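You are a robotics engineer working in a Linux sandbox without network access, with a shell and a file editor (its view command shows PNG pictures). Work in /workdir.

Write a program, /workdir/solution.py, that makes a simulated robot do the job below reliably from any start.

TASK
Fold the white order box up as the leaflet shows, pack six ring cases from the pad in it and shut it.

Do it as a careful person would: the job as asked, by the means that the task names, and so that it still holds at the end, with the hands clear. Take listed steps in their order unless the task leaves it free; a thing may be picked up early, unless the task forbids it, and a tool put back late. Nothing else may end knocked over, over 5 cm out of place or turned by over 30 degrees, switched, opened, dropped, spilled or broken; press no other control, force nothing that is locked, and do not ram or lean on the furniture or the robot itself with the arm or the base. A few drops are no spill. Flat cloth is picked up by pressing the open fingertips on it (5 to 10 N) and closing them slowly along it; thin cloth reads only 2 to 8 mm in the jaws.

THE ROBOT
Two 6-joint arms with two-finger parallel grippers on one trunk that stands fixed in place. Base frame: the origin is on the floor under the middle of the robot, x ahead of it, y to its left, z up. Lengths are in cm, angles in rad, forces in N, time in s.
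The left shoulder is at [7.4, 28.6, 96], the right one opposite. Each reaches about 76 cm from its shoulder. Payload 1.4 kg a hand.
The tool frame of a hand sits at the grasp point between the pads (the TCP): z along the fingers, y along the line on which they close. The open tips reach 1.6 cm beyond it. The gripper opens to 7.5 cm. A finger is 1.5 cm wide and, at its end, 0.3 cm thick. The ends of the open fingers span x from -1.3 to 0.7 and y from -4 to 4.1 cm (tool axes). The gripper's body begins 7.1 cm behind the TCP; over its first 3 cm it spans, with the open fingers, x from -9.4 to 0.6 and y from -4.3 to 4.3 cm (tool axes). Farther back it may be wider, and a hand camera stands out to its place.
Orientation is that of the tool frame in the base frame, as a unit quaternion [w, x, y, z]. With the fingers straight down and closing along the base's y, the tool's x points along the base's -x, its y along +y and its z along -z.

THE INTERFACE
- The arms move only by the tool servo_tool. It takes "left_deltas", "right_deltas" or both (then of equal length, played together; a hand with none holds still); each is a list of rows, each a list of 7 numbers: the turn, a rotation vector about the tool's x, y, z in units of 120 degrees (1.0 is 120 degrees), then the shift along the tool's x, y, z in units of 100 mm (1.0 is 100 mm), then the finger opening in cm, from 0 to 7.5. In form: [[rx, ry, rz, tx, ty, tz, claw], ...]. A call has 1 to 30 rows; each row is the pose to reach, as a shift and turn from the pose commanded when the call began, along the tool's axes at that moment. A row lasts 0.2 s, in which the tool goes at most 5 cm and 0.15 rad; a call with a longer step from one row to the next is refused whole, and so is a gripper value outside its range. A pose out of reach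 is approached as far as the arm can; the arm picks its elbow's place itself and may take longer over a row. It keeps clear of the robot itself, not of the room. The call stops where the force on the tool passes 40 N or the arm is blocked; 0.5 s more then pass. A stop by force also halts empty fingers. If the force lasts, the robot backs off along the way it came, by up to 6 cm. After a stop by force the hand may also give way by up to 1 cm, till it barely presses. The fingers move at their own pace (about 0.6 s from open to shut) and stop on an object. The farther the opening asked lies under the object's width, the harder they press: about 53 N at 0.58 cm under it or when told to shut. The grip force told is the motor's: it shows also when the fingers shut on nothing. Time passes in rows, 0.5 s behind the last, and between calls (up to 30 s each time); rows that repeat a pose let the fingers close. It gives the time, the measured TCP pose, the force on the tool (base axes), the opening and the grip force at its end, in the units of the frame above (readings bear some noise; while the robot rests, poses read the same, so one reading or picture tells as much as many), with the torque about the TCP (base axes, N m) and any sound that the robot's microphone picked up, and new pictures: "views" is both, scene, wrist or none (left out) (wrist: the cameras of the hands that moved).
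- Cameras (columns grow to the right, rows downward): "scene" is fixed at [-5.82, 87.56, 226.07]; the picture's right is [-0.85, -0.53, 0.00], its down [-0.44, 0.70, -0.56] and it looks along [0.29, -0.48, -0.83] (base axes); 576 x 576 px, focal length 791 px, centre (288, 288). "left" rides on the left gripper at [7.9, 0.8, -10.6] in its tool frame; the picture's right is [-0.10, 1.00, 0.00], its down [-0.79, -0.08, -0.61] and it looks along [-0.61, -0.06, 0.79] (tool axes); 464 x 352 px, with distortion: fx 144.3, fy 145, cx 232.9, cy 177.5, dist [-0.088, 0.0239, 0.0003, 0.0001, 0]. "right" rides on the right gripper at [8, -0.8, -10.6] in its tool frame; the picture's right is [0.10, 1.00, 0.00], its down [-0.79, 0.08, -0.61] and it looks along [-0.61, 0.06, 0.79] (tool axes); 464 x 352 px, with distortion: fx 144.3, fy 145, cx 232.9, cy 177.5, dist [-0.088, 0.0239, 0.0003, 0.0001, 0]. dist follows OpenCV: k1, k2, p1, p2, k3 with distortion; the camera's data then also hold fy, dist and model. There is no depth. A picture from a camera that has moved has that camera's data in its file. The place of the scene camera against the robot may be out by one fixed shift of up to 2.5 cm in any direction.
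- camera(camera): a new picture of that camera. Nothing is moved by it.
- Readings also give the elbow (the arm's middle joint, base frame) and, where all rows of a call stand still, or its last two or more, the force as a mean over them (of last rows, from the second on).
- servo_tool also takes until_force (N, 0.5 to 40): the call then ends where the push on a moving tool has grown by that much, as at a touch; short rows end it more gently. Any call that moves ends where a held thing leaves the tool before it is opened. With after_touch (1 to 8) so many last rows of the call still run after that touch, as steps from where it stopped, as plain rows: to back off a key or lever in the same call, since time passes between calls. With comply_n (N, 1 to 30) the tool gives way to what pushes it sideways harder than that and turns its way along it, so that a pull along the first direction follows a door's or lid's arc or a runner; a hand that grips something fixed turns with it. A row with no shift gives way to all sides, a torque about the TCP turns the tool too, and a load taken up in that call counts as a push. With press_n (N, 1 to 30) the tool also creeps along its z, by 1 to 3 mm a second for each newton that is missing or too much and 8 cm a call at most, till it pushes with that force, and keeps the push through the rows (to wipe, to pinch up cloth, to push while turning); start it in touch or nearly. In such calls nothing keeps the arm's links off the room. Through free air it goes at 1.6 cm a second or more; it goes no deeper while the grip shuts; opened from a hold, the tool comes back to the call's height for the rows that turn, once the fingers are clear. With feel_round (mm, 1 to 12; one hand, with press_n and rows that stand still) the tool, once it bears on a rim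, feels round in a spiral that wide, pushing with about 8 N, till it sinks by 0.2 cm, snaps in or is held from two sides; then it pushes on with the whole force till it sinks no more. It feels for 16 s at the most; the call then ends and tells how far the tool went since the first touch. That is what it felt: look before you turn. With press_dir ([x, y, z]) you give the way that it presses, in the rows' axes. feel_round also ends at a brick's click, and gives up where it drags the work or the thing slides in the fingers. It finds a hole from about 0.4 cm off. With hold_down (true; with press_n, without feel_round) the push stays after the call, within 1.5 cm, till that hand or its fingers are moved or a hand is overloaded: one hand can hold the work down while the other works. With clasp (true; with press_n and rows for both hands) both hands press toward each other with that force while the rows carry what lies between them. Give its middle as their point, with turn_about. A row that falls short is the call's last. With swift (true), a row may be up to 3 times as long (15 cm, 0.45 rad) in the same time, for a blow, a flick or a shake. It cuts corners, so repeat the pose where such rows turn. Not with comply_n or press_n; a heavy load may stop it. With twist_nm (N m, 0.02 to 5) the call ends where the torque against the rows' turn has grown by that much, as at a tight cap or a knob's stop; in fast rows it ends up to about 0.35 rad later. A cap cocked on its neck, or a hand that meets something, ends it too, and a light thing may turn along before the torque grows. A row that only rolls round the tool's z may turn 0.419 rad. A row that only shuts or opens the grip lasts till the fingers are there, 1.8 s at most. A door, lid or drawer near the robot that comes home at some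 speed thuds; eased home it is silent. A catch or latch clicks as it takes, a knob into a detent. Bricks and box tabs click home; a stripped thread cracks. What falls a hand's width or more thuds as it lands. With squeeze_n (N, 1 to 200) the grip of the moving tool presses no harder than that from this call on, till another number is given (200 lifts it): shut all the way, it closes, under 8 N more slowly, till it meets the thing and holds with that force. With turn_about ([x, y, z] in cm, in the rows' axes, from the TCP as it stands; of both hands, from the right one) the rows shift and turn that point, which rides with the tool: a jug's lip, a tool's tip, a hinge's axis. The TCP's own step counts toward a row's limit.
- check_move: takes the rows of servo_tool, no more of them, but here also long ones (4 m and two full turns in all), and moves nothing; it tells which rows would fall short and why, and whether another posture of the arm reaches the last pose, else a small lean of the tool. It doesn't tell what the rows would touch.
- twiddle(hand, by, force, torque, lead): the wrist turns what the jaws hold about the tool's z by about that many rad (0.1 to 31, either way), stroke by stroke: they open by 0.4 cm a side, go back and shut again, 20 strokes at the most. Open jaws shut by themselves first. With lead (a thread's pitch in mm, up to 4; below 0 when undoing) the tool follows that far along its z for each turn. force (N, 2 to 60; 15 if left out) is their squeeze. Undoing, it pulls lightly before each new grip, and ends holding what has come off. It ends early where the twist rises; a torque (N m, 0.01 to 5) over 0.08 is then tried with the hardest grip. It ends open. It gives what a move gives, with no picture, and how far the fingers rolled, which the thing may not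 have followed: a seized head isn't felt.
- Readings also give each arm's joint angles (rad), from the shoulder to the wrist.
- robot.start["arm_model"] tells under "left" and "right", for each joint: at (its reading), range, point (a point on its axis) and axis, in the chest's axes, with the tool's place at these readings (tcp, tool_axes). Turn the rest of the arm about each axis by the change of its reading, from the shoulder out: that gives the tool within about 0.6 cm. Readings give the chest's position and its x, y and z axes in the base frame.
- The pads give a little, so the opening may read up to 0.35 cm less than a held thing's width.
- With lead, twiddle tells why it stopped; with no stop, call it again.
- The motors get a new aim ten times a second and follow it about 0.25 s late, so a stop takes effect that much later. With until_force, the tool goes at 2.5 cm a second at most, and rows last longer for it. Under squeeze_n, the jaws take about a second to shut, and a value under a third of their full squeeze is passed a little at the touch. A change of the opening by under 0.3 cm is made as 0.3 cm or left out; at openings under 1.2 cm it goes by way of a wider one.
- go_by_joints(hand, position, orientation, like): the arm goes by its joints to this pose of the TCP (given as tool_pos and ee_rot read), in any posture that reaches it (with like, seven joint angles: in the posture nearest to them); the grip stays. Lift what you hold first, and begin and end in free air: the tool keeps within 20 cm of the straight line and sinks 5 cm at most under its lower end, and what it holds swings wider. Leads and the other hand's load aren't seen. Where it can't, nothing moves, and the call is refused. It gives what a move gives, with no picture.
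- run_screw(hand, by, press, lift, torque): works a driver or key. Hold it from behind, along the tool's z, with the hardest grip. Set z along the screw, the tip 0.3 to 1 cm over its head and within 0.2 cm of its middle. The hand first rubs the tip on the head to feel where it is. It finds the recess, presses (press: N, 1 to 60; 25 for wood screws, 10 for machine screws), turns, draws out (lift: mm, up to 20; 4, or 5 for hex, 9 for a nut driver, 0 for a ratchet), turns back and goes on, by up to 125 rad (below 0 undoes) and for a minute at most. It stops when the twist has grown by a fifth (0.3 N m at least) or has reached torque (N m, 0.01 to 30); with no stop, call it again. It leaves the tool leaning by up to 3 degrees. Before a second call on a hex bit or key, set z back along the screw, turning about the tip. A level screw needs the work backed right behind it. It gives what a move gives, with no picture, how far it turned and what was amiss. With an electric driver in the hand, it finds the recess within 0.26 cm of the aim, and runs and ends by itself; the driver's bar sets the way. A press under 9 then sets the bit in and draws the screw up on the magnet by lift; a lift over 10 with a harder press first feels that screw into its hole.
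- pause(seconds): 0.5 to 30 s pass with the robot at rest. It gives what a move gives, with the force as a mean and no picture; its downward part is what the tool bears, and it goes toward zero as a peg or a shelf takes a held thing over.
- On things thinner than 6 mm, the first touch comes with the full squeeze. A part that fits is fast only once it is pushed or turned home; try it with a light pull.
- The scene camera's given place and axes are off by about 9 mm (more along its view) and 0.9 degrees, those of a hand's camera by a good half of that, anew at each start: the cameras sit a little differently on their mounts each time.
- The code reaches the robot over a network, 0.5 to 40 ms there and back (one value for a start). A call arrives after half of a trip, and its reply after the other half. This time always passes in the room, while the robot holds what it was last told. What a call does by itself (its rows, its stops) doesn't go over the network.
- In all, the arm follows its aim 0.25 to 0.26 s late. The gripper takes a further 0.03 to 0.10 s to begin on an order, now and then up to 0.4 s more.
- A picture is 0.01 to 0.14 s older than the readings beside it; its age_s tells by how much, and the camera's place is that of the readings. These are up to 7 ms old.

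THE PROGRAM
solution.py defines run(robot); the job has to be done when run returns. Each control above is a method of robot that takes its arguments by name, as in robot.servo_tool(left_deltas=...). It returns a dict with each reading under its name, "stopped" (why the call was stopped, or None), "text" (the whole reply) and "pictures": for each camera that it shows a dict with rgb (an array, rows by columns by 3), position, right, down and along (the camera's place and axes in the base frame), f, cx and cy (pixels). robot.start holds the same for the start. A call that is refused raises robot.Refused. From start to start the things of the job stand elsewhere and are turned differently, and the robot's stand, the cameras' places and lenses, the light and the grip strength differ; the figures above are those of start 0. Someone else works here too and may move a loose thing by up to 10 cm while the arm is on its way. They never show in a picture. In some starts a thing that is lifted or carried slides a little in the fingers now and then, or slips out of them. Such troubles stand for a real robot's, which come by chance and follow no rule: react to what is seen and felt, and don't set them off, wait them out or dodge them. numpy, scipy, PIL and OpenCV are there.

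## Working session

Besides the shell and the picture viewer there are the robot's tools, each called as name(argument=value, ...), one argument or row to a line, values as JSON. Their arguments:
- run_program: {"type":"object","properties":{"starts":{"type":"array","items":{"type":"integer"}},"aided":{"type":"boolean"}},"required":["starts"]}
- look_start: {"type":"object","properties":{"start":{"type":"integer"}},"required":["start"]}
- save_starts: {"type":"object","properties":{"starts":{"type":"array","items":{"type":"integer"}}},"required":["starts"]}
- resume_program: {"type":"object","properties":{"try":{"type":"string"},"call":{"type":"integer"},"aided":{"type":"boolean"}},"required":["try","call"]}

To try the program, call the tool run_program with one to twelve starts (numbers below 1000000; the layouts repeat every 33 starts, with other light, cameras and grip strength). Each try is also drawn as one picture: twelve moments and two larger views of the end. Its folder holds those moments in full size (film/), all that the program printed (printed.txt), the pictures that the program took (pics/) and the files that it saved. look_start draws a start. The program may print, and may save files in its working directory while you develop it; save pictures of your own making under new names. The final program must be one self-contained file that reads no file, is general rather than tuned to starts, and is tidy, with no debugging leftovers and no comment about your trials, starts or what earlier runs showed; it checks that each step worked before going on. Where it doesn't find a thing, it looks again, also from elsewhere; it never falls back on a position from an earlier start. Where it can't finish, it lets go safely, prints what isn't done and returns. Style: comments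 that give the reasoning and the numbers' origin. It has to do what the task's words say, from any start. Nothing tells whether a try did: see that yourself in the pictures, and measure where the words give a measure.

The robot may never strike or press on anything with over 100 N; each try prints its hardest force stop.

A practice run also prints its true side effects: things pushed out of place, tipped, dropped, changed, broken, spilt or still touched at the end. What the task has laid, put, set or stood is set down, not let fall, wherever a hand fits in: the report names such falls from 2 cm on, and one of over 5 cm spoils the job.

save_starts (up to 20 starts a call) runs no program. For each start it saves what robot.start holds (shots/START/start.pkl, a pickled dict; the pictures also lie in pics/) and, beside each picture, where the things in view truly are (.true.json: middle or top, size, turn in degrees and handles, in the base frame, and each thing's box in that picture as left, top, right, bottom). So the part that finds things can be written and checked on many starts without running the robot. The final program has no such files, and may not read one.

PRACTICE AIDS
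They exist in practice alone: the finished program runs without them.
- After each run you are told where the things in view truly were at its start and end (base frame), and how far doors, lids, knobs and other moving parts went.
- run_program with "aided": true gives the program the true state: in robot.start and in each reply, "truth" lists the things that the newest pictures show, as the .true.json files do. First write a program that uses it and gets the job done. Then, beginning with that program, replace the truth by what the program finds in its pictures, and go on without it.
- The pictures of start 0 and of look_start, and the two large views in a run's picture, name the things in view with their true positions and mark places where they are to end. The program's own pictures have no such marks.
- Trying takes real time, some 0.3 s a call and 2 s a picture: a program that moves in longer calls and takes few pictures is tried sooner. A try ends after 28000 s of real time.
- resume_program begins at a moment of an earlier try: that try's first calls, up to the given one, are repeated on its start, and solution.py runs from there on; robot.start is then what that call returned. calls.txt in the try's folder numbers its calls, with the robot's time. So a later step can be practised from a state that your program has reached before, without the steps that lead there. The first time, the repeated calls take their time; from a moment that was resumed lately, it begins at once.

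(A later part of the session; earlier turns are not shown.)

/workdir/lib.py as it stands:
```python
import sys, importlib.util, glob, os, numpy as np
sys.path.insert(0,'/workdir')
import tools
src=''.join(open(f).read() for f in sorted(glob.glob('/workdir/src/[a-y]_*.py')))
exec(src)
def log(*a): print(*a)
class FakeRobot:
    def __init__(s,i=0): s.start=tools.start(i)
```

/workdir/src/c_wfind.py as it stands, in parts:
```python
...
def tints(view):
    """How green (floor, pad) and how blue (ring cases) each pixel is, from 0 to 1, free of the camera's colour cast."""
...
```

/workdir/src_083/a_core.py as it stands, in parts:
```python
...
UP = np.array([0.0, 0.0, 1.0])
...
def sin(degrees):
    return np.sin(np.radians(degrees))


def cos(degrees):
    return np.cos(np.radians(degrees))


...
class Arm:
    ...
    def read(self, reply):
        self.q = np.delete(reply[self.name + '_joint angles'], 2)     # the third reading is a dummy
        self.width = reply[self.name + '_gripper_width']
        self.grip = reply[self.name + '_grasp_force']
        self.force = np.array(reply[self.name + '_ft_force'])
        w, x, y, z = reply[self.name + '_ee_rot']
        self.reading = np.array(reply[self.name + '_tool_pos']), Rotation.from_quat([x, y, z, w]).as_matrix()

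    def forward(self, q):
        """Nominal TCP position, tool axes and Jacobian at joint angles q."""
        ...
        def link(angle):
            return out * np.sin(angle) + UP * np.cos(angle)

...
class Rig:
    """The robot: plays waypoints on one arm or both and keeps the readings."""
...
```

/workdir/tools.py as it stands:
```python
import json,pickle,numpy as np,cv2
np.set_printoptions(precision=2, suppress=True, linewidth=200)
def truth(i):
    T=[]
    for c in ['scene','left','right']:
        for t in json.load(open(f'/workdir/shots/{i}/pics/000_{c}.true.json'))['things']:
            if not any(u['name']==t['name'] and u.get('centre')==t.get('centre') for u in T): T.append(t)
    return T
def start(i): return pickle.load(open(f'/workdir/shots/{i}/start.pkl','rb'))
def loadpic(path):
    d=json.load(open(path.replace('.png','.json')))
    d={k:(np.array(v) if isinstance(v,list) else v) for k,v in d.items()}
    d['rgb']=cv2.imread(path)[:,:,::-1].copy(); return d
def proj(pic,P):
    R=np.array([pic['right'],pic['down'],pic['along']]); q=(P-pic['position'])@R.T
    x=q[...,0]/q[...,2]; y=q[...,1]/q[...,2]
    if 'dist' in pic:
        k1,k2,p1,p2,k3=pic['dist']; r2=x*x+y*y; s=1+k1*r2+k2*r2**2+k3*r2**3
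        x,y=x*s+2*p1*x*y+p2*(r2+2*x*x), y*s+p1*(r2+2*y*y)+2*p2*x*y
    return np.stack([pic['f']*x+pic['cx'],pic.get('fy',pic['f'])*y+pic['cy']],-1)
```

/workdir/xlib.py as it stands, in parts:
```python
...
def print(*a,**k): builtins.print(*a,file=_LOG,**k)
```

View /workdir/tmp/a.png

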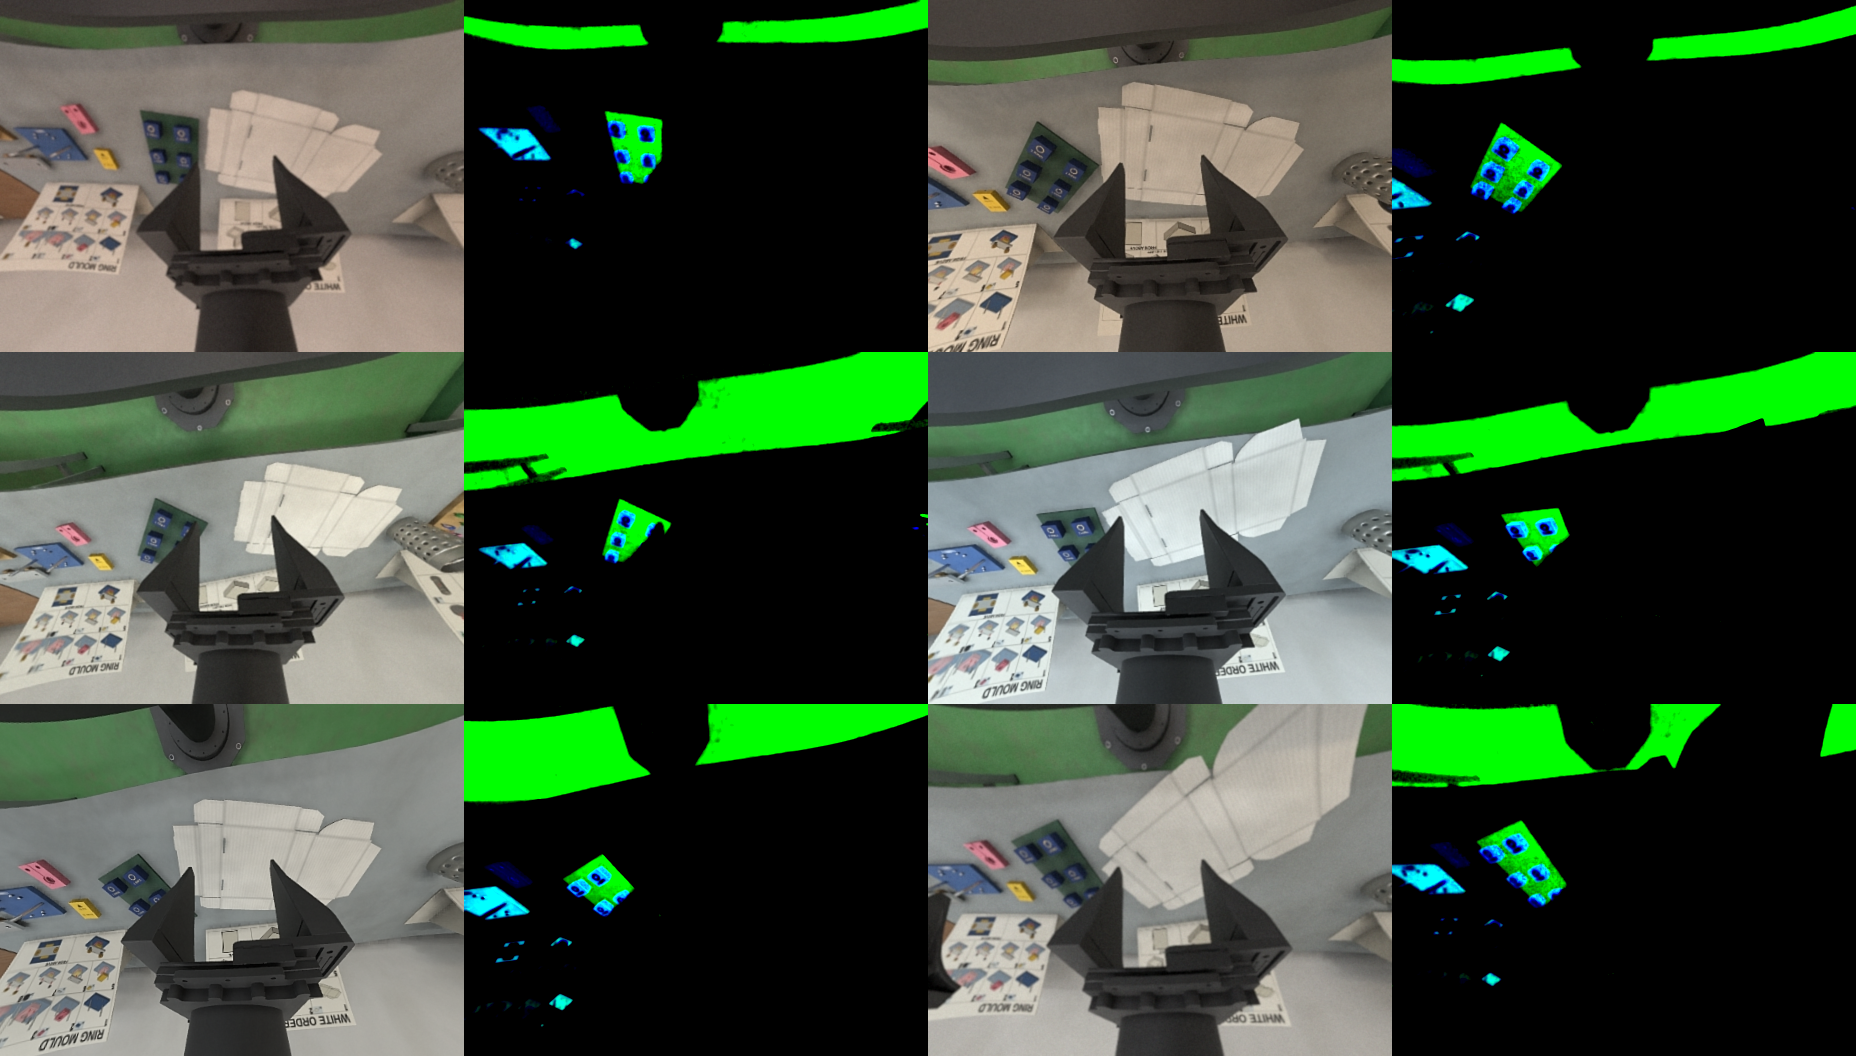

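```bash
cd /workdir
sed 's/?.*//' runs/083_start11/log.txt | grep -v resync | cut -c1-170 | head -60; for s in 11 19; do echo; sed 's/?.*//' runs/071_start$s/log.txt | grep -v resync | grep -A9 -B2 -E '^raised' | cut -c1-170; done
```

```text
state from /workdir/runs/064_start11/state.pkl
resume t 497.8 box 41.0 5.2 1.0 fw=89 wt=90 iw=89 lf=58 ls=90 lfe=90 lbe=89 llw=90 rs=89 rfe=90 rbe=90 rlw=90 
  steps 8 58
started t 514.3 box 41.0 5.2 1.0 fw=89 wt=90 iw=89 bw=10 lf=76 ls=90 lfe=90 lbe=89 llw=90 rs=89 rfe=90 rbe=90 rlw=90 
 t 514.3 box 41.0 5.2 1.0 fw=89 wt=90 iw=89 bw=10 lf=76 ls=90 lfe=90 lbe=89 llw=90 rs=89 rfe=90 rbe=90 rlw=90 
back up t 524.2 box 41.0 5.1 1.0 fw=89 wt=90 iw=89 bw=38 l=6 lf=76 ls=90 lfe=90 lbe=90 llw=90 rs=89 rfe=90 rbe=90 rlw=90 
 t 524.2 box 41.0 5.1 1.0 fw=89 wt=90 iw=89 bw=38 l=6 lf=76 ls=90 lfe=90 lbe=90 llw=90 rs=89 rfe=90 rbe=90 rlw=90 
     [ 0.1 21.1 12.7] w 0.0 g 42.3 F [ 3.  2. -1.] l=2 rlw=86 mv [0. 0.] 0.0 
     [ 0.1 17.4 15.4] w 0.0 g 42.2 F [ 2.  1. -1.] l=3 rlw=86 mv [0. 0.] 0.0 
     [-0.2 13.9 16.8] w 0.0 g 42.4 F [ 0.  1. -2.] rlw=86 mv [0. 0.] 0.0 
     [-0.  7. 13.] w 0.0 g 41.9 F [-0.  2.  1.] bw=90 l=9 rlw=86 mv [0. 0.] 0.0 
     [-0.1  4.9 12.2] w 0.0 g 42.8 F [-3.  3.  0.] bw=91 l=24 rlw=86 mv [0. 0.] 0.0 
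     [-0.2  3.5 11.7] w 0.0 g 42.6 F [-2.  3.  0.] bw=91 l=35 rlw=86 mv [0. 0.] 0.0 
     [-0.1  2.6 11. ] w 0.0 g 42.4 F [-1.  3.  1.] bw=91 l=45 rlw=86 mv [0. 0.] 0.0 
     [-0.3  1.6  9.8] w 0.0 g 41.6 F [-1.  3.  0.] bw=91 l=56 mv [0. 0.] 0.0 
     [-0.2  1.1  9.1] w 0.0 g 42.4 F [-0.  2.  1.] bw=91 l=63 mv [0. 0.] 0.0 
     [-0.3  0.8  8.8] w 0.0 g 42.2 F [-3.  3.  1.] bw=91 l=66 mv [0. 0.] 0.0 
     [-2.3 -9.1  5.1] w 0.0 g 42.4 F [-2.  0.  0.] bw=90 l=66 mv [0. 0.] 0.0 
     [-2.3 -9.3  9.9] w 0.0 g 42.7 F [ 0.  1. -1.] bw=90 l=66 mv [ 0.  -0.1] 0.0 
     [-2.2 -8.3  9.1] w 0.0 g 42.4 F [ 0.  1. -0.] bw=90 l=66 mv [ 0.  -0.1] 0.0 
     [-2.2 -7.7  8.8] w 0.0 g 42.7 F [-3. -3.  0.] bw=90 l=66 lf=78 mv [ 0.  -0.1] 0.0 
     [-2.2 -7.2  8.5] w 0.0 g 42.1 F [-1. -2.  1.] bw=90 l=66 lf=91 mv [ 0.  -0.1] 0.0 
     [-2.2 -6.6  8.6] w 0.0 g 42.3 F [ 0. -1.  0.] bw=90 l=66 lf=104 mv [ 0.  -0.1] 0.0 
     [-2.2 -6.1  8.5] w 0.0 g 42.6 F [-1. -3.  1.] bw=90 l=66 lf=114 mv [ 0.  -0.1] 0.0 
     [-0.3  0.6  8.5] w 0.0 g 42.0 F [-2.  4.  4.] bw=90 l=67 lf=116 mv [ 0.  -0.1] 0.0 
     [-2.  -6.1  7.6] w 0.0 g 41.6 F [ 0. -1.  2.] bw=89 l=70 lf=113 mv [0.  0.1] 0.0 
     [-0.3  0.2  7.9] w 0.0 g 42.0 F [-3.  3.  5.] bw=90 l=73 lf=119 mv [0. 0.] 0.0 
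     [-1.9 -6.5  6.9] w 0.0 g 42.4 F [-2. -2.  1.] bw=90 l=76 lf=109 mv [0.  0.2] -1.0 
     [-0.4  0.2  6.6] w 0.0 g 42.0 F [-3.  2.  3.] bw=88 l=84 lf=96 mv [0.  0.2] -1.0 
     [-0.6 -0.   5.4] w 0.0 g 42.1 F [-2.  2.  2.] bw=90 l=92 lf=89 mv [-0.1  0.2] -1.0 
     [-0.6 -0.   5.3] w 0.0 g 42.4 F [-0.  1.  8.] bw=90 l=92 lf=88 mv [-0.1  0.2] -1.0 
     [-0.6  0.1  5.2] w 0.0 g 42.7 F [-2.  3. 10.] bw=90 l=92 lf=88 mv [-0.1  0.2] -1.0 
     [-0.6  0.1  5.2] w 0.0 g 42.3 F [-1.  0. 11.] bw=90 l=92 lf=88 mv [-0.1  0.2] -1.0 
shut t 553.4 box 40.9 5.3 0.0 fw=89 wt=90 iw=90 bw=90 l=92 lf=88 ls=90 lfe=90 lbe=90 llw=90 rs=89 rfe=90 rbe=90 rlw=90 
 t 553.4 box 40.9 5.3 0.0 fw=89 wt=90 iw=90 bw=90 l=92 lf=88 ls=90 lfe=90 lbe=90 llw=90 rs=89 rfe=90 rbe=90 rlw=90 
     [-0.4 -0.2  5.4] w 0.0 g 41.9 F [ 0. -1.  1.]  mv [0. 0.] 0.0 
     [-0.4 -0.2  5.5] w 0.0 g 41.8 F [-0.  0. -1.]  mv [0. 0.] 0.0 
     [-0.4 -0.1  5.9] w 0.0 g 42.4 F [-0.  0. -1.] bw=88 mv [0. 0.] 0.0 
     [-0.6  0.   6.3] w 0.0 g 42.2 F [-1. -0. -0.] bw=87 mv [0. 0.] 0.0 
     [-0.6 -0.1  6.9] w 0.0 g 42.2 F [ 0. -0. -2.] bw=87 mv [0. 0.] 0.0 
     [-0.5 -0.2  7.8] w 0.0 g 42.2 F [ 0.  0. -1.] bw=87 mv [0. 0.] 0.0 
     [-0.5 -0.1  8.9] w 0.0 g 42.6 F [ 1.  0. -2.] bw=87 mv [0. 0.] 0.0 
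     [-0.5  0.  11. ] w 0.0 g 42.4 F [ 1. -1. -0.] bw=87 mv [0. 0.] 0.0 
end t 562.8 box 40.9 5.3 0.0 fw=89 wt=90 iw=90 bw=87 l=92 lf=88 ls=90 lfe=90 lbe=90 llw=90 rs=89 rfe=90 rbe=90 rlw=90 
 t 562.8 box 40.9 5.3 0.0 fw=89 wt=90 iw=90 bw=87 l=92 lf=88 ls=90 lfe=90 lbe=90 llw=90 rs=89 rfe=90 rbe=90 rlw=90 

left side t 243.0 box 40.1 14.1 1.0 iw=15 ls=81 lfe=89 lbe=88 rs=84 rfe=86 rbe=82 
front 0 0
raised t 260.2 box 40.1 14.1 1.0 fw=46 iw=19 ls=81 lfe=89 lbe=88 rs=83 rfe=86 rbe=82 
front -7 20
pinch (np.float64(-2.047887175036595), np.float64(4.648630661901578), np.float64(-1.654437351835314)) 2.2 54.6
   STOP stopped in row 9 (left hand): the force on the tool passed its limit at 40 N (the readings are from after the stop); the commanded pose is now the measured one
clicked False
front t 280.8 box 40.3 14.8 -1.0 fw=52 wt=12 iw=75 ls=81 lfe=88 lbe=88 rs=84 rfe=86 rbe=82 
right lid wing 1 0 lean 58 t 288.4 box 40.3 14.8 -1.0 fw=52 wt=12 iw=75 ls=81 lfe=88 lbe=88 rs=84 rfe=86 rbe=82 
  lift g 6.8 -0.57 -4.25
right lid wing 1 0 lean 58 t 298.2 box 40.2 14.9 0.0 fw=52 wt=12 iw=75 ls=81 lfe=88 lbe=88 rs=83 rfe=86 rbe=82 
  lift g 9.2 -0.41 -4.12

left side t 233.6 box 41.9 21.4 0.0 iw=20 ls=80 lfe=90 lbe=89 rs=81 rfe=82 rbe=85 
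front 0 0
raised t 250.4 box 41.9 21.4 0.0 fw=45 iw=21 ls=80 lfe=90 lbe=89 rs=79 rfe=82 rbe=85 
front -7 20
   STOP stopped in row 25 (right hand): the held thing left the tool; the commanded pose is now the measured one
pinch (np.float64(-0.46228494905022544), np.float64(2.12722151440839), np.float64(0.6053152489654973)) 0.98 1.5
   STOP stopped in row 7 (right hand): the held thing left the tool; the commanded pose is now the measured one
```

```bash
cd /workdir && ls runs/056*/ && python3 - <<'EOF'
exec(open('/workdir/lib.py').read())
import pickle,glob
B=pickle.load(open(glob.glob('/workdir/runs/056*/body.pkl')[0],'rb'))
print(len(B)); print(B[0])
EOF
grep -h "STOP" runs/0[678]*/log.txt | sed 's/[0-9.-]\+/#/g' | cut -c1-150 | sort | uniq -c | sort -rn | head
```

```text
body.pkl
calls.txt
coll.pkl
film
film.png
log.txt
pics
printed.txt
solution.py
300
('right', [array([ 0.43,  1.06,  1.02,  0.78,  0.85, -0.28,  3.  ]), array([ 0.44,  1.02,  1.12,  0.73,  0.85, -0.27,  3.  ]), array([ 0.45,  0.97,  1.2 ,  0.68,  0.86, -0.26,  3.  ]), array([ 0.46,  0.93,  1.28,  0.64,  0.86, -0.25,  3.  ]), array([ 0.47,  0.9 ,  1.35,  0.59,  0.86, -0.24,  3.  ]), array([ 0.48,  0.86,  1.41,  0.55,  0.87, -0.23,  3.  ]), array([ 0.49,  0.83,  1.48,  0.52,  0.87, -0.21,  3.  ]), array([ 0.5 ,  0.8 ,  1.54,  0.48,  0.87, -0.2 ,  3.  ]), array([ 0.51,  0.77,  1.6 ,  0.44,  0.88, -0.19,  3.  ]), array([ 0.52,  0.74,  1.65,  0.41,  0.88, -0.17,  3.  ]), array([ 0.53,  0.71,  1.71,  0.37,  0.88, -0.16,  3.  ]), array([ 0.55,  0.68,  1.76,  0.34,  0.89, -0.14,  3.  ]), array([ 0.56,  0.65,  1.81,  0.31,  0.89, -0.13,  3.  ]), array([ 0.57,  0.63,  1.86,  0.27,  0.9 , -0.11,  3.  ]), array([ 0.59,  0.6 ,  1.91,  0.24,  0.9 , -0.1 ,  3.  ]), array([ 0.6 ,  0.57,  1.95,  0.21,  0.91, -0.08,  3.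  ]), array([ 0.62,  0.55,  2.  ,  0.18,  0.91, -0.06,  3.  ]), array([ 0.63,  0.52,  2.04,  0.15,  0.92, -0.04,  3.  ]), array([ 0.65,  0.5 ,  2.09,  0.12,  0.93, -0.02,  3.  ]), array([ 0.66,  0.48,  2.13,  0.09,  0.93, -0.01,  3.  ]), array([0.68, 0.45, 2.17, 0.06, 0.94, 0.01, 3.  ]), array([0.7 , 0.43, 2.21, 0.03, 0.95, 0.04, 3.  ]), array([0.72, 0.41, 2.25, 0.  , 0.96, 0.06, 3.  ]), array([ 0.74,  0.39,  2.28, -0.03,  0.97,  0.08,  3.  ]), array([ 0.76,  0.37,  2.32, -0.06,  0.98,  0.1 ,  3.  ]), array([ 0.79,  0.35,  2.35, -0.08,  0.99,  0.13,  3.  ]), array([ 0.81,  0.33,  2.39, -0.11,  1.  ,  0.15,  3.  ]), array([ 0.83,  0.31,  2.42, -0.14,  1.02,  0.18,  3.  ])], 'right hand would fall short: row 19, 20, 21, 22, 23, 24, 25, 26, 27, 28 (row 19: the arm would meet the other arm; short by 0.9 cm and 0.0 rad; no clear posture reaches the last pose from here; it does with the tool turned by [0.192, 0.14, 0.122] rad about the base axes)')
     14    STOP stopped in row # (left hand): the force on the tool passed its limit at # N (the readings are from after the stop); the commanded pose is now 
      6    STOP stopped in row # (right hand): the held thing left the tool; the commanded pose is now the measured one
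      6    STOP stopped in row # (left hand): the held thing left the tool; the commanded pose is now the measured one
      3    STOP left hand out of reach, approached as far as the arm can: row # (row #: the arm would meet the robot's body; short by # cm and # rad)
      3    STOP left hand out of reach, approached as far as the arm can: row # (row #: joint # at its end (# is at the shoulder); short by # cm and # rad)
      2    STOP stopped in row # (left hand): the arm was blocked (hand on something outside); the commanded pose is now the measured one
      1    STOP stopped in row # (right hand): the force on the tool passed its limit at # N (the readings are from after the stop); the commanded pose is now
      1    STOP stopped in row # (left hand): the arm was blocked; the commanded pose is now the measured one
      1    STOP right hand out of reach, approached as far as the arm can: row # (row #: the arm would meet the robot's body; short by # cm and # rad) | stopp
      1    STOP right hand out of reach, approached as far as the arm can: row # (row #: the arm would meet the robot's body; short by # cm and # rad)
```

```bash
cd /workdir && cat > t45.py <<'EOF'
exec(open('/workdir/lib.py').read())
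import pickle,glob,re
rig=Rig(FakeRobot(11))
B=pickle.load(open(glob.glob('/workdir/runs/056*/body.pkl')[0],'rb'))
rows=[]
for name,way,text in B:
    arm=getattr(rig,name)
    m=re.search(r'row (\d+): the arm would meet the robot',text)
    if m:
        k=int(m[1])-1
        for j,lab in ((k,1),(k-1,0)):
            if j<0: continue
            w=way[j]; p,R,_=arm.forward(w[:6]); q=w[:6]
            az=arm.side*q[0]; out=np.array([np.cos(az),np.sin(az),0]); link=lambda a: out*np.sin(a)+UP*np.cos(a)
            el=arm.root+2*out+arm.UPPER*link(q[1]); wr=el+arm.FORE*link(q[1]+q[2]-arm.BEND); ce=p-4.4*R[:,0]-16.64*R[:,2]
            if lab: print(name,'cam',(p+R@[8,0,-10.6]).round(0),'centre',ce.round(0),'wrist',wr.round(0),'tip',p.round(0),'elbow',el.round(0))
EOF
python3 t45.py | head -50; python3 t45.py | wc -l;  grep -h -B3 "meet the robot" runs/071*/log.txt | cut -c1-200 | head -30
```

```text
left cam [ 8. 45. 79.] centre [15. 52. 89.] wrist [16. 55. 96.] tip [21. 41. 77.] elbow [ 12.  44. 119.]
left cam [18. 42. 86.] centre [27. 52. 88.] wrist [30. 54. 95.] tip [28. 37. 79.] elbow [ 20.  44. 116.]
right cam [19. -3. 79.] centre [ 24. -10.  90.] wrist [ 20. -14.  94.] tip [32. -1. 77.] elbow [ 16. -19. 119.]
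left cam [16. 43. 81.] centre [20. 43. 94.] wrist [ 19.  42. 102.] tip [27. 35. 81.] elbow [  9.  33. 122.]
left cam [25. 27. 86.] centre [20. 37. 94.] wrist [ 18.  36. 101.] tip [26. 38. 78.] elbow [  6.  30. 122.]
right cam [ 17. -16.  86.] centre [ 26. -23.  94.] wrist [ 23. -24. 100.] tip [ 28. -16.  78.] elbow [ 11. -28. 122.]
left cam [19.  1. 83.] centre [21. 14. 86.] wrist [17. 18. 90.] tip [31.  3. 77.] elbow [ 20.  15. 115.]
left cam [25. 33. 83.] centre [22. 28. 95.] wrist [ 21.  28. 103.] tip [22. 20. 80.] elbow [  6.  30. 122.]
left cam [ 18. -11.  80.] centre [ 21. -16.  92.] wrist [ 21. -14.  99.] tip [ 31. -14.  78.] elbow [ 13.   7. 111.]
left cam [16. -3. 86.] centre [29. -2. 90.] wrist [27.  0. 97.] tip [ 22. -11.  77.] elbow [ 17.  14. 116.]
left cam [26. 17. 85.] centre [18. 12. 96.] wrist [ 15.  16. 101.] tip [26.  4. 82.] elbow [  8.  27. 122.]
left cam [17. 27. 86.] centre [25. 29. 98.] wrist [ 21.  30. 104.] tip [29. 21. 83.] elbow [  3.  30. 122.]
right cam [13. -4. 91.] centre [ 16. -14. 100.] wrist [ 15. -15. 107.] tip [ 22. -12.  84.] elbow [  4. -33. 122.]
left cam [27. 41. 96.] centre [22. 28. 95.] wrist [ 22.  28. 103.] tip [25. 39. 83.] elbow [  7.  30. 122.]
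right cam [ 12. -35.  98.] centre [ 19. -34. 109.] wrist [ 15. -32. 115.] tip [ 24. -39.  93.] elbow [ -9. -26. 116.]
left cam [13. 29. 99.] centre [ 11.  42. 102.] wrist [ 10.  40. 109.] tip [25. 34. 94.] elbow [  1.  19. 118.]
left cam [17. 21. 89.] centre [12.  9. 91.] wrist [11. 12. 98.] tip [27. 14. 83.] elbow [  9.  21. 121.]
left cam [10. 21. 88.] centre [ 17.  20. 101.] wrist [ 17.  20. 108.] tip [22. 27. 86.] elbow [  1.  35. 121.]
right cam [ 12. -40.  88.] centre [  9. -48.  99.] wrist [  8. -44. 105.] tip [ 23. -48.  88.] elbow [  5. -25. 122.]
right cam [ 14. -20.  99.] centre [ 16. -33.  96.] wrist [ 14. -33. 103.] tip [ 21. -19.  88.] elbow [ -5. -26. 119.]
right cam [ 12. -34.  94.] centre [ 16. -26. 105.] wrist [ 12. -28. 111.] tip [ 23. -27.  89.] elbow [-11. -37. 112.]
right cam [ 18. -29.  87.] centre [ 22. -36.  97.] wrist [ 20. -36. 105.] tip [ 23. -39.  80.] elbow [  3. -29. 122.]
left cam [18.  6. 86.] centre [16.  2. 99.] wrist [ 14.   8. 103.] tip [29. -2. 88.] elbow [  8.  24. 122.]
right cam [ 19. -31.  83.] centre [ 20. -41.  93.] wrist [ 17. -39.  99.] tip [ 29. -38.  78.] elbow [ 10. -33. 122.]
left cam [26. 31. 93.] centre [25. 44. 91.] wrist [28. 47. 97.] tip [21. 31. 81.] elbow [ 18.  39. 119.]
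left cam [13. 31. 98.] centre [ 17.  18. 101.] wrist [ 17.  18. 109.] tip [24. 30. 91.] elbow [  2.  34. 121.]
left cam [17. 29. 87.] centre [26. 37. 94.] wrist [ 24.  37. 101.] tip [27. 28. 79.] elbow [ 12.  32. 122.]
right cam [ 19. -42.  86.] centre [ 24. -54.  91.] wrist [ 25. -55.  98.] tip [ 31. -42.  81.] elbow [ 16. -43. 118.]
left cam [17. 10. 81.] centre [29. 11. 88.] wrist [25. 14. 94.] tip [24. -1. 77.] elbow [ 19.  19. 118.]
left cam [19. -2. 87.] centre [21. 11. 91.] wrist [17. 16. 94.] tip [32. -1. 84.] elbow [ 15.  18. 119.]
left cam [19. 28. 90.] centre [15. 39. 97.] wrist [ 12.  36. 103.] tip [25. 37. 83.] elbow [ -1.  23. 119.]
left cam [18. 10. 89.] centre [17. -3. 95.] wrist [ 17.  -2. 102.] tip [24.  3. 80.] elbow [ 11.  15. 119.]
left cam [13. 28. 92.] centre [11. 16. 99.] wrist [ 10.  19. 106.] tip [24. 21. 88.] elbow [  3.  39. 120.]
left cam [11. 32. 88.] centre [19. 30. 99.] wrist [ 16.  30. 106.] tip [21. 25. 83.] elbow [ -5.  30. 119.]
left cam [ 9. 48. 85.] centre [13. 43. 97.] wrist [ 11.  40. 104.] tip [22. 46. 83.] elbow [  3.  24. 121.]
left cam [27. 14. 90.] centre [26.  1. 94.] wrist [ 27.  -1. 101.] tip [22.  8. 79.] elbow [ 16.  15. 117.]
right cam [ 11. -36.  95.] centre [ 16. -29. 106.] wrist [ 10. -30. 110.] tip [ 25. -37.  93.] elbow [-15. -32. 109.]
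right cam [ 14. -33.  93.] centre [ 19. -42. 103.] wrist [ 17. -40. 109.] tip [ 26. -36.  88.] elbow [  0. -25. 121.]
left cam [17. 34. 79.] centre [23. 33. 92.] wrist [21. 33. 99.] tip [25. 24. 78.] elbow [ 11.  31. 122.]
right cam [ 18. -21.  89.] centre [ 15. -15. 101.] wrist [ 12. -19. 107.] tip [21. -9. 86.] elbow [  1. -38. 120.]
left cam [11. -7. 87.] centre [ 20. -14.  96.] wrist [ 20. -13. 103.] tip [ 21. -11.  79.] elbow [ 13.   9. 113.]
left cam [ 12.  30. 103.] centre [ 17.  43. 104.] wrist [ 18.  45. 111.] tip [20. 31. 92.] elbow [  4.  27. 122.]
left cam [11. -0. 87.] centre [ 19. -10.  94.] wrist [ 19. -11. 101.] tip [21. -2. 79.] elbow [ 12.   9. 114.]
right cam [ 19. -38.  85.] centre [ 27. -47.  92.] wrist [ 27. -47.  99.] tip [ 31. -35.  80.] elbow [ 16. -38. 120.]
left cam [17.  2. 83.] centre [25.  2. 95.] wrist [22.  6. 99.] tip [ 23. -10.  82.] elbow [ 14.  19. 120.]
left cam [18. -3. 84.] centre [ 19. -14.  92.] wrist [ 18. -12. 100.] tip [ 27. -11.  78.] elbow [ 12.   9. 113.]
right cam [ 19. -26.  83.] centre [ 27. -36.  89.] wrist [ 23. -35.  96.] tip [ 31. -22.  79.] elbow [ 18. -33. 120.]
left cam [20.  8. 85.] centre [18.  2. 98.] wrist [ 16.   7. 103.] tip [23. -5. 83.] elbow [  9.  23. 122.]
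left cam [19. 17. 95.] centre [ 15.   6. 102.] wrist [ 14.   8. 109.] tip [21.  7. 86.] elbow [  7.  28. 122.]
left cam [12. 28. 89.] centre [23. 35. 91.] wrist [25. 36. 98.] tip [21. 21. 81.] elbow [ 15.  33. 121.]
107
right lid wing 1 0 lean 58 t 362.4 box 37.7 14.9 2.0 fw=52 wt=12 iw=75 ls=81 lfe=88 lbe=87 rs=83 rfe=86 rbe=82 rlw=87 ?fw,wt,iw,ls,lfe,rfe
left lid wing -1 0 lean 54 t 364.3 box 37.7 14.9 2.0 fw=52 wt=12 iw=75 ls=80 lfe=88 lbe=87 rs=83 rfe=86 rbe=82 rlw=87 ?fw,wt,iw,rs,rfe
  lift g 0.1 1.45 -0.81
   STOP left hand out of reach, approached as far as the arm can: row 2 (row 2: the arm would meet the robot's body; short by 0.5 cm and 0.017 rad)
--
state from /workdir/runs/041_start19/state.pkl
move by left side to 41.0 21.2 t 4.9 box 38.9 27.6 -16.0  ?l,lf,rs,rfe,rbe,rlw
  lift g 16.1 0.02 -2.21
   STOP left hand out of reach, approached as far as the arm can: row 2 (row 2: the arm would meet the robot's body; short by 0.9 cm and 0.035 rad)
--
moved t 11.4 box 39.2 27.5 -16.0  ?l,lf,rs,rfe,rbe,rlw
move by left side to 41.0 21.2 t 12.4 box 39.2 27.5 -16.0  ?l,lf,rs,rfe,rbe,rlw
  lift g 12.5 0.08 -2.18
   STOP left hand out of reach, approached as far as the arm can: row 2 (row 2: the arm would meet the robot's body; short by 0.6 cm and 0.017 rad)Exception ignored on flushing sys.stdout:
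BrokenPipeError: [Errno 32] Broken pipe
```

```bash
cd /workdir && cat > t45.py <<'EOF'
exec(open('/workdir/lib.py').read())
import pickle,glob,re
from scipy.optimize import minimize
rig=Rig(FakeRobot(11))
B=pickle.load(open(glob.glob('/workdir/runs/056*/body.pkl')[0],'rb'))
P=[];Rs=[];L=[]
for name,way,text in B:
    arm=getattr(rig,name)
    m=re.search(r'row (\d+): the arm would meet the robot',text)
    o=re.search(r'row (\d+): ',text)
    k=int(o[1])-1 if o else len(way)
    for j in range(0,min(k+(1 if m else 0),len(way))):
        p,R,_=arm.forward(way[j][:6])
        if p[0]<40: P.append(p);Rs.append(R);L.append(j==k)
P,Rs,L=map(np.array,(P,Rs,L)); print(len(L),L.sum())
def clear(x):
    pts=np.array([[8,0,-10.6],[x[3],x[4],x[5]],[x[3],-x[4],x[5]],[x[6],0,x[7]],[-4.4,0,-16.64]]); r=x[8:12][[0,1,1,2,3]]
    W=P[:,None]+np.einsum('nij,kj->nki',Rs,pts)
    d=np.stack([W[...,0]-x[0],W[...,2]-x[1],abs(W[...,1])-x[2]],-1)
    return (np.linalg.norm(np.maximum(d,0),axis=-1)+np.minimum(d.max(-1),0)-r).min(1)
x0=np.array([15,92,42,-3,4,-9,-7,-7,3.5,3,3,4.])
f=lambda x:(np.log1p(np.exp(np.where(L,1,-1)*clear(x)/0.3))*np.where(L,3,1)).sum()+((x-x0)**2).sum()*0.1
r=minimize(f,x0,method='Powell'); r=minimize(f,r.x,method='Powell'); x=r.x; c=clear(x); print(x.round(1),r.fun); print('hit',np.percentile(c[L],[5,25,50,75,95,100]).round(1),'free',np.sort(c[~L])[:20].round(1))
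EOF
python3 t45.py
```

```text
4124 107
[24.3 92.9 48.3 -0.7  0.  -1.7 -5.6 -5.3 -5.7 -2.3 -1.8 -3.4] 1012.8856397438602
hit [-1.7 -0.9 -0.4  0.3  4.   5.2] free [-2.  -1.8 -1.5 -1.5 -1.4 -1.4 -1.4 -1.4 -1.3 -1.3 -1.3 -1.2 -1.2 -1.2 -1.2 -1.1 -1.1 -1.1 -1.  -1. ]
```

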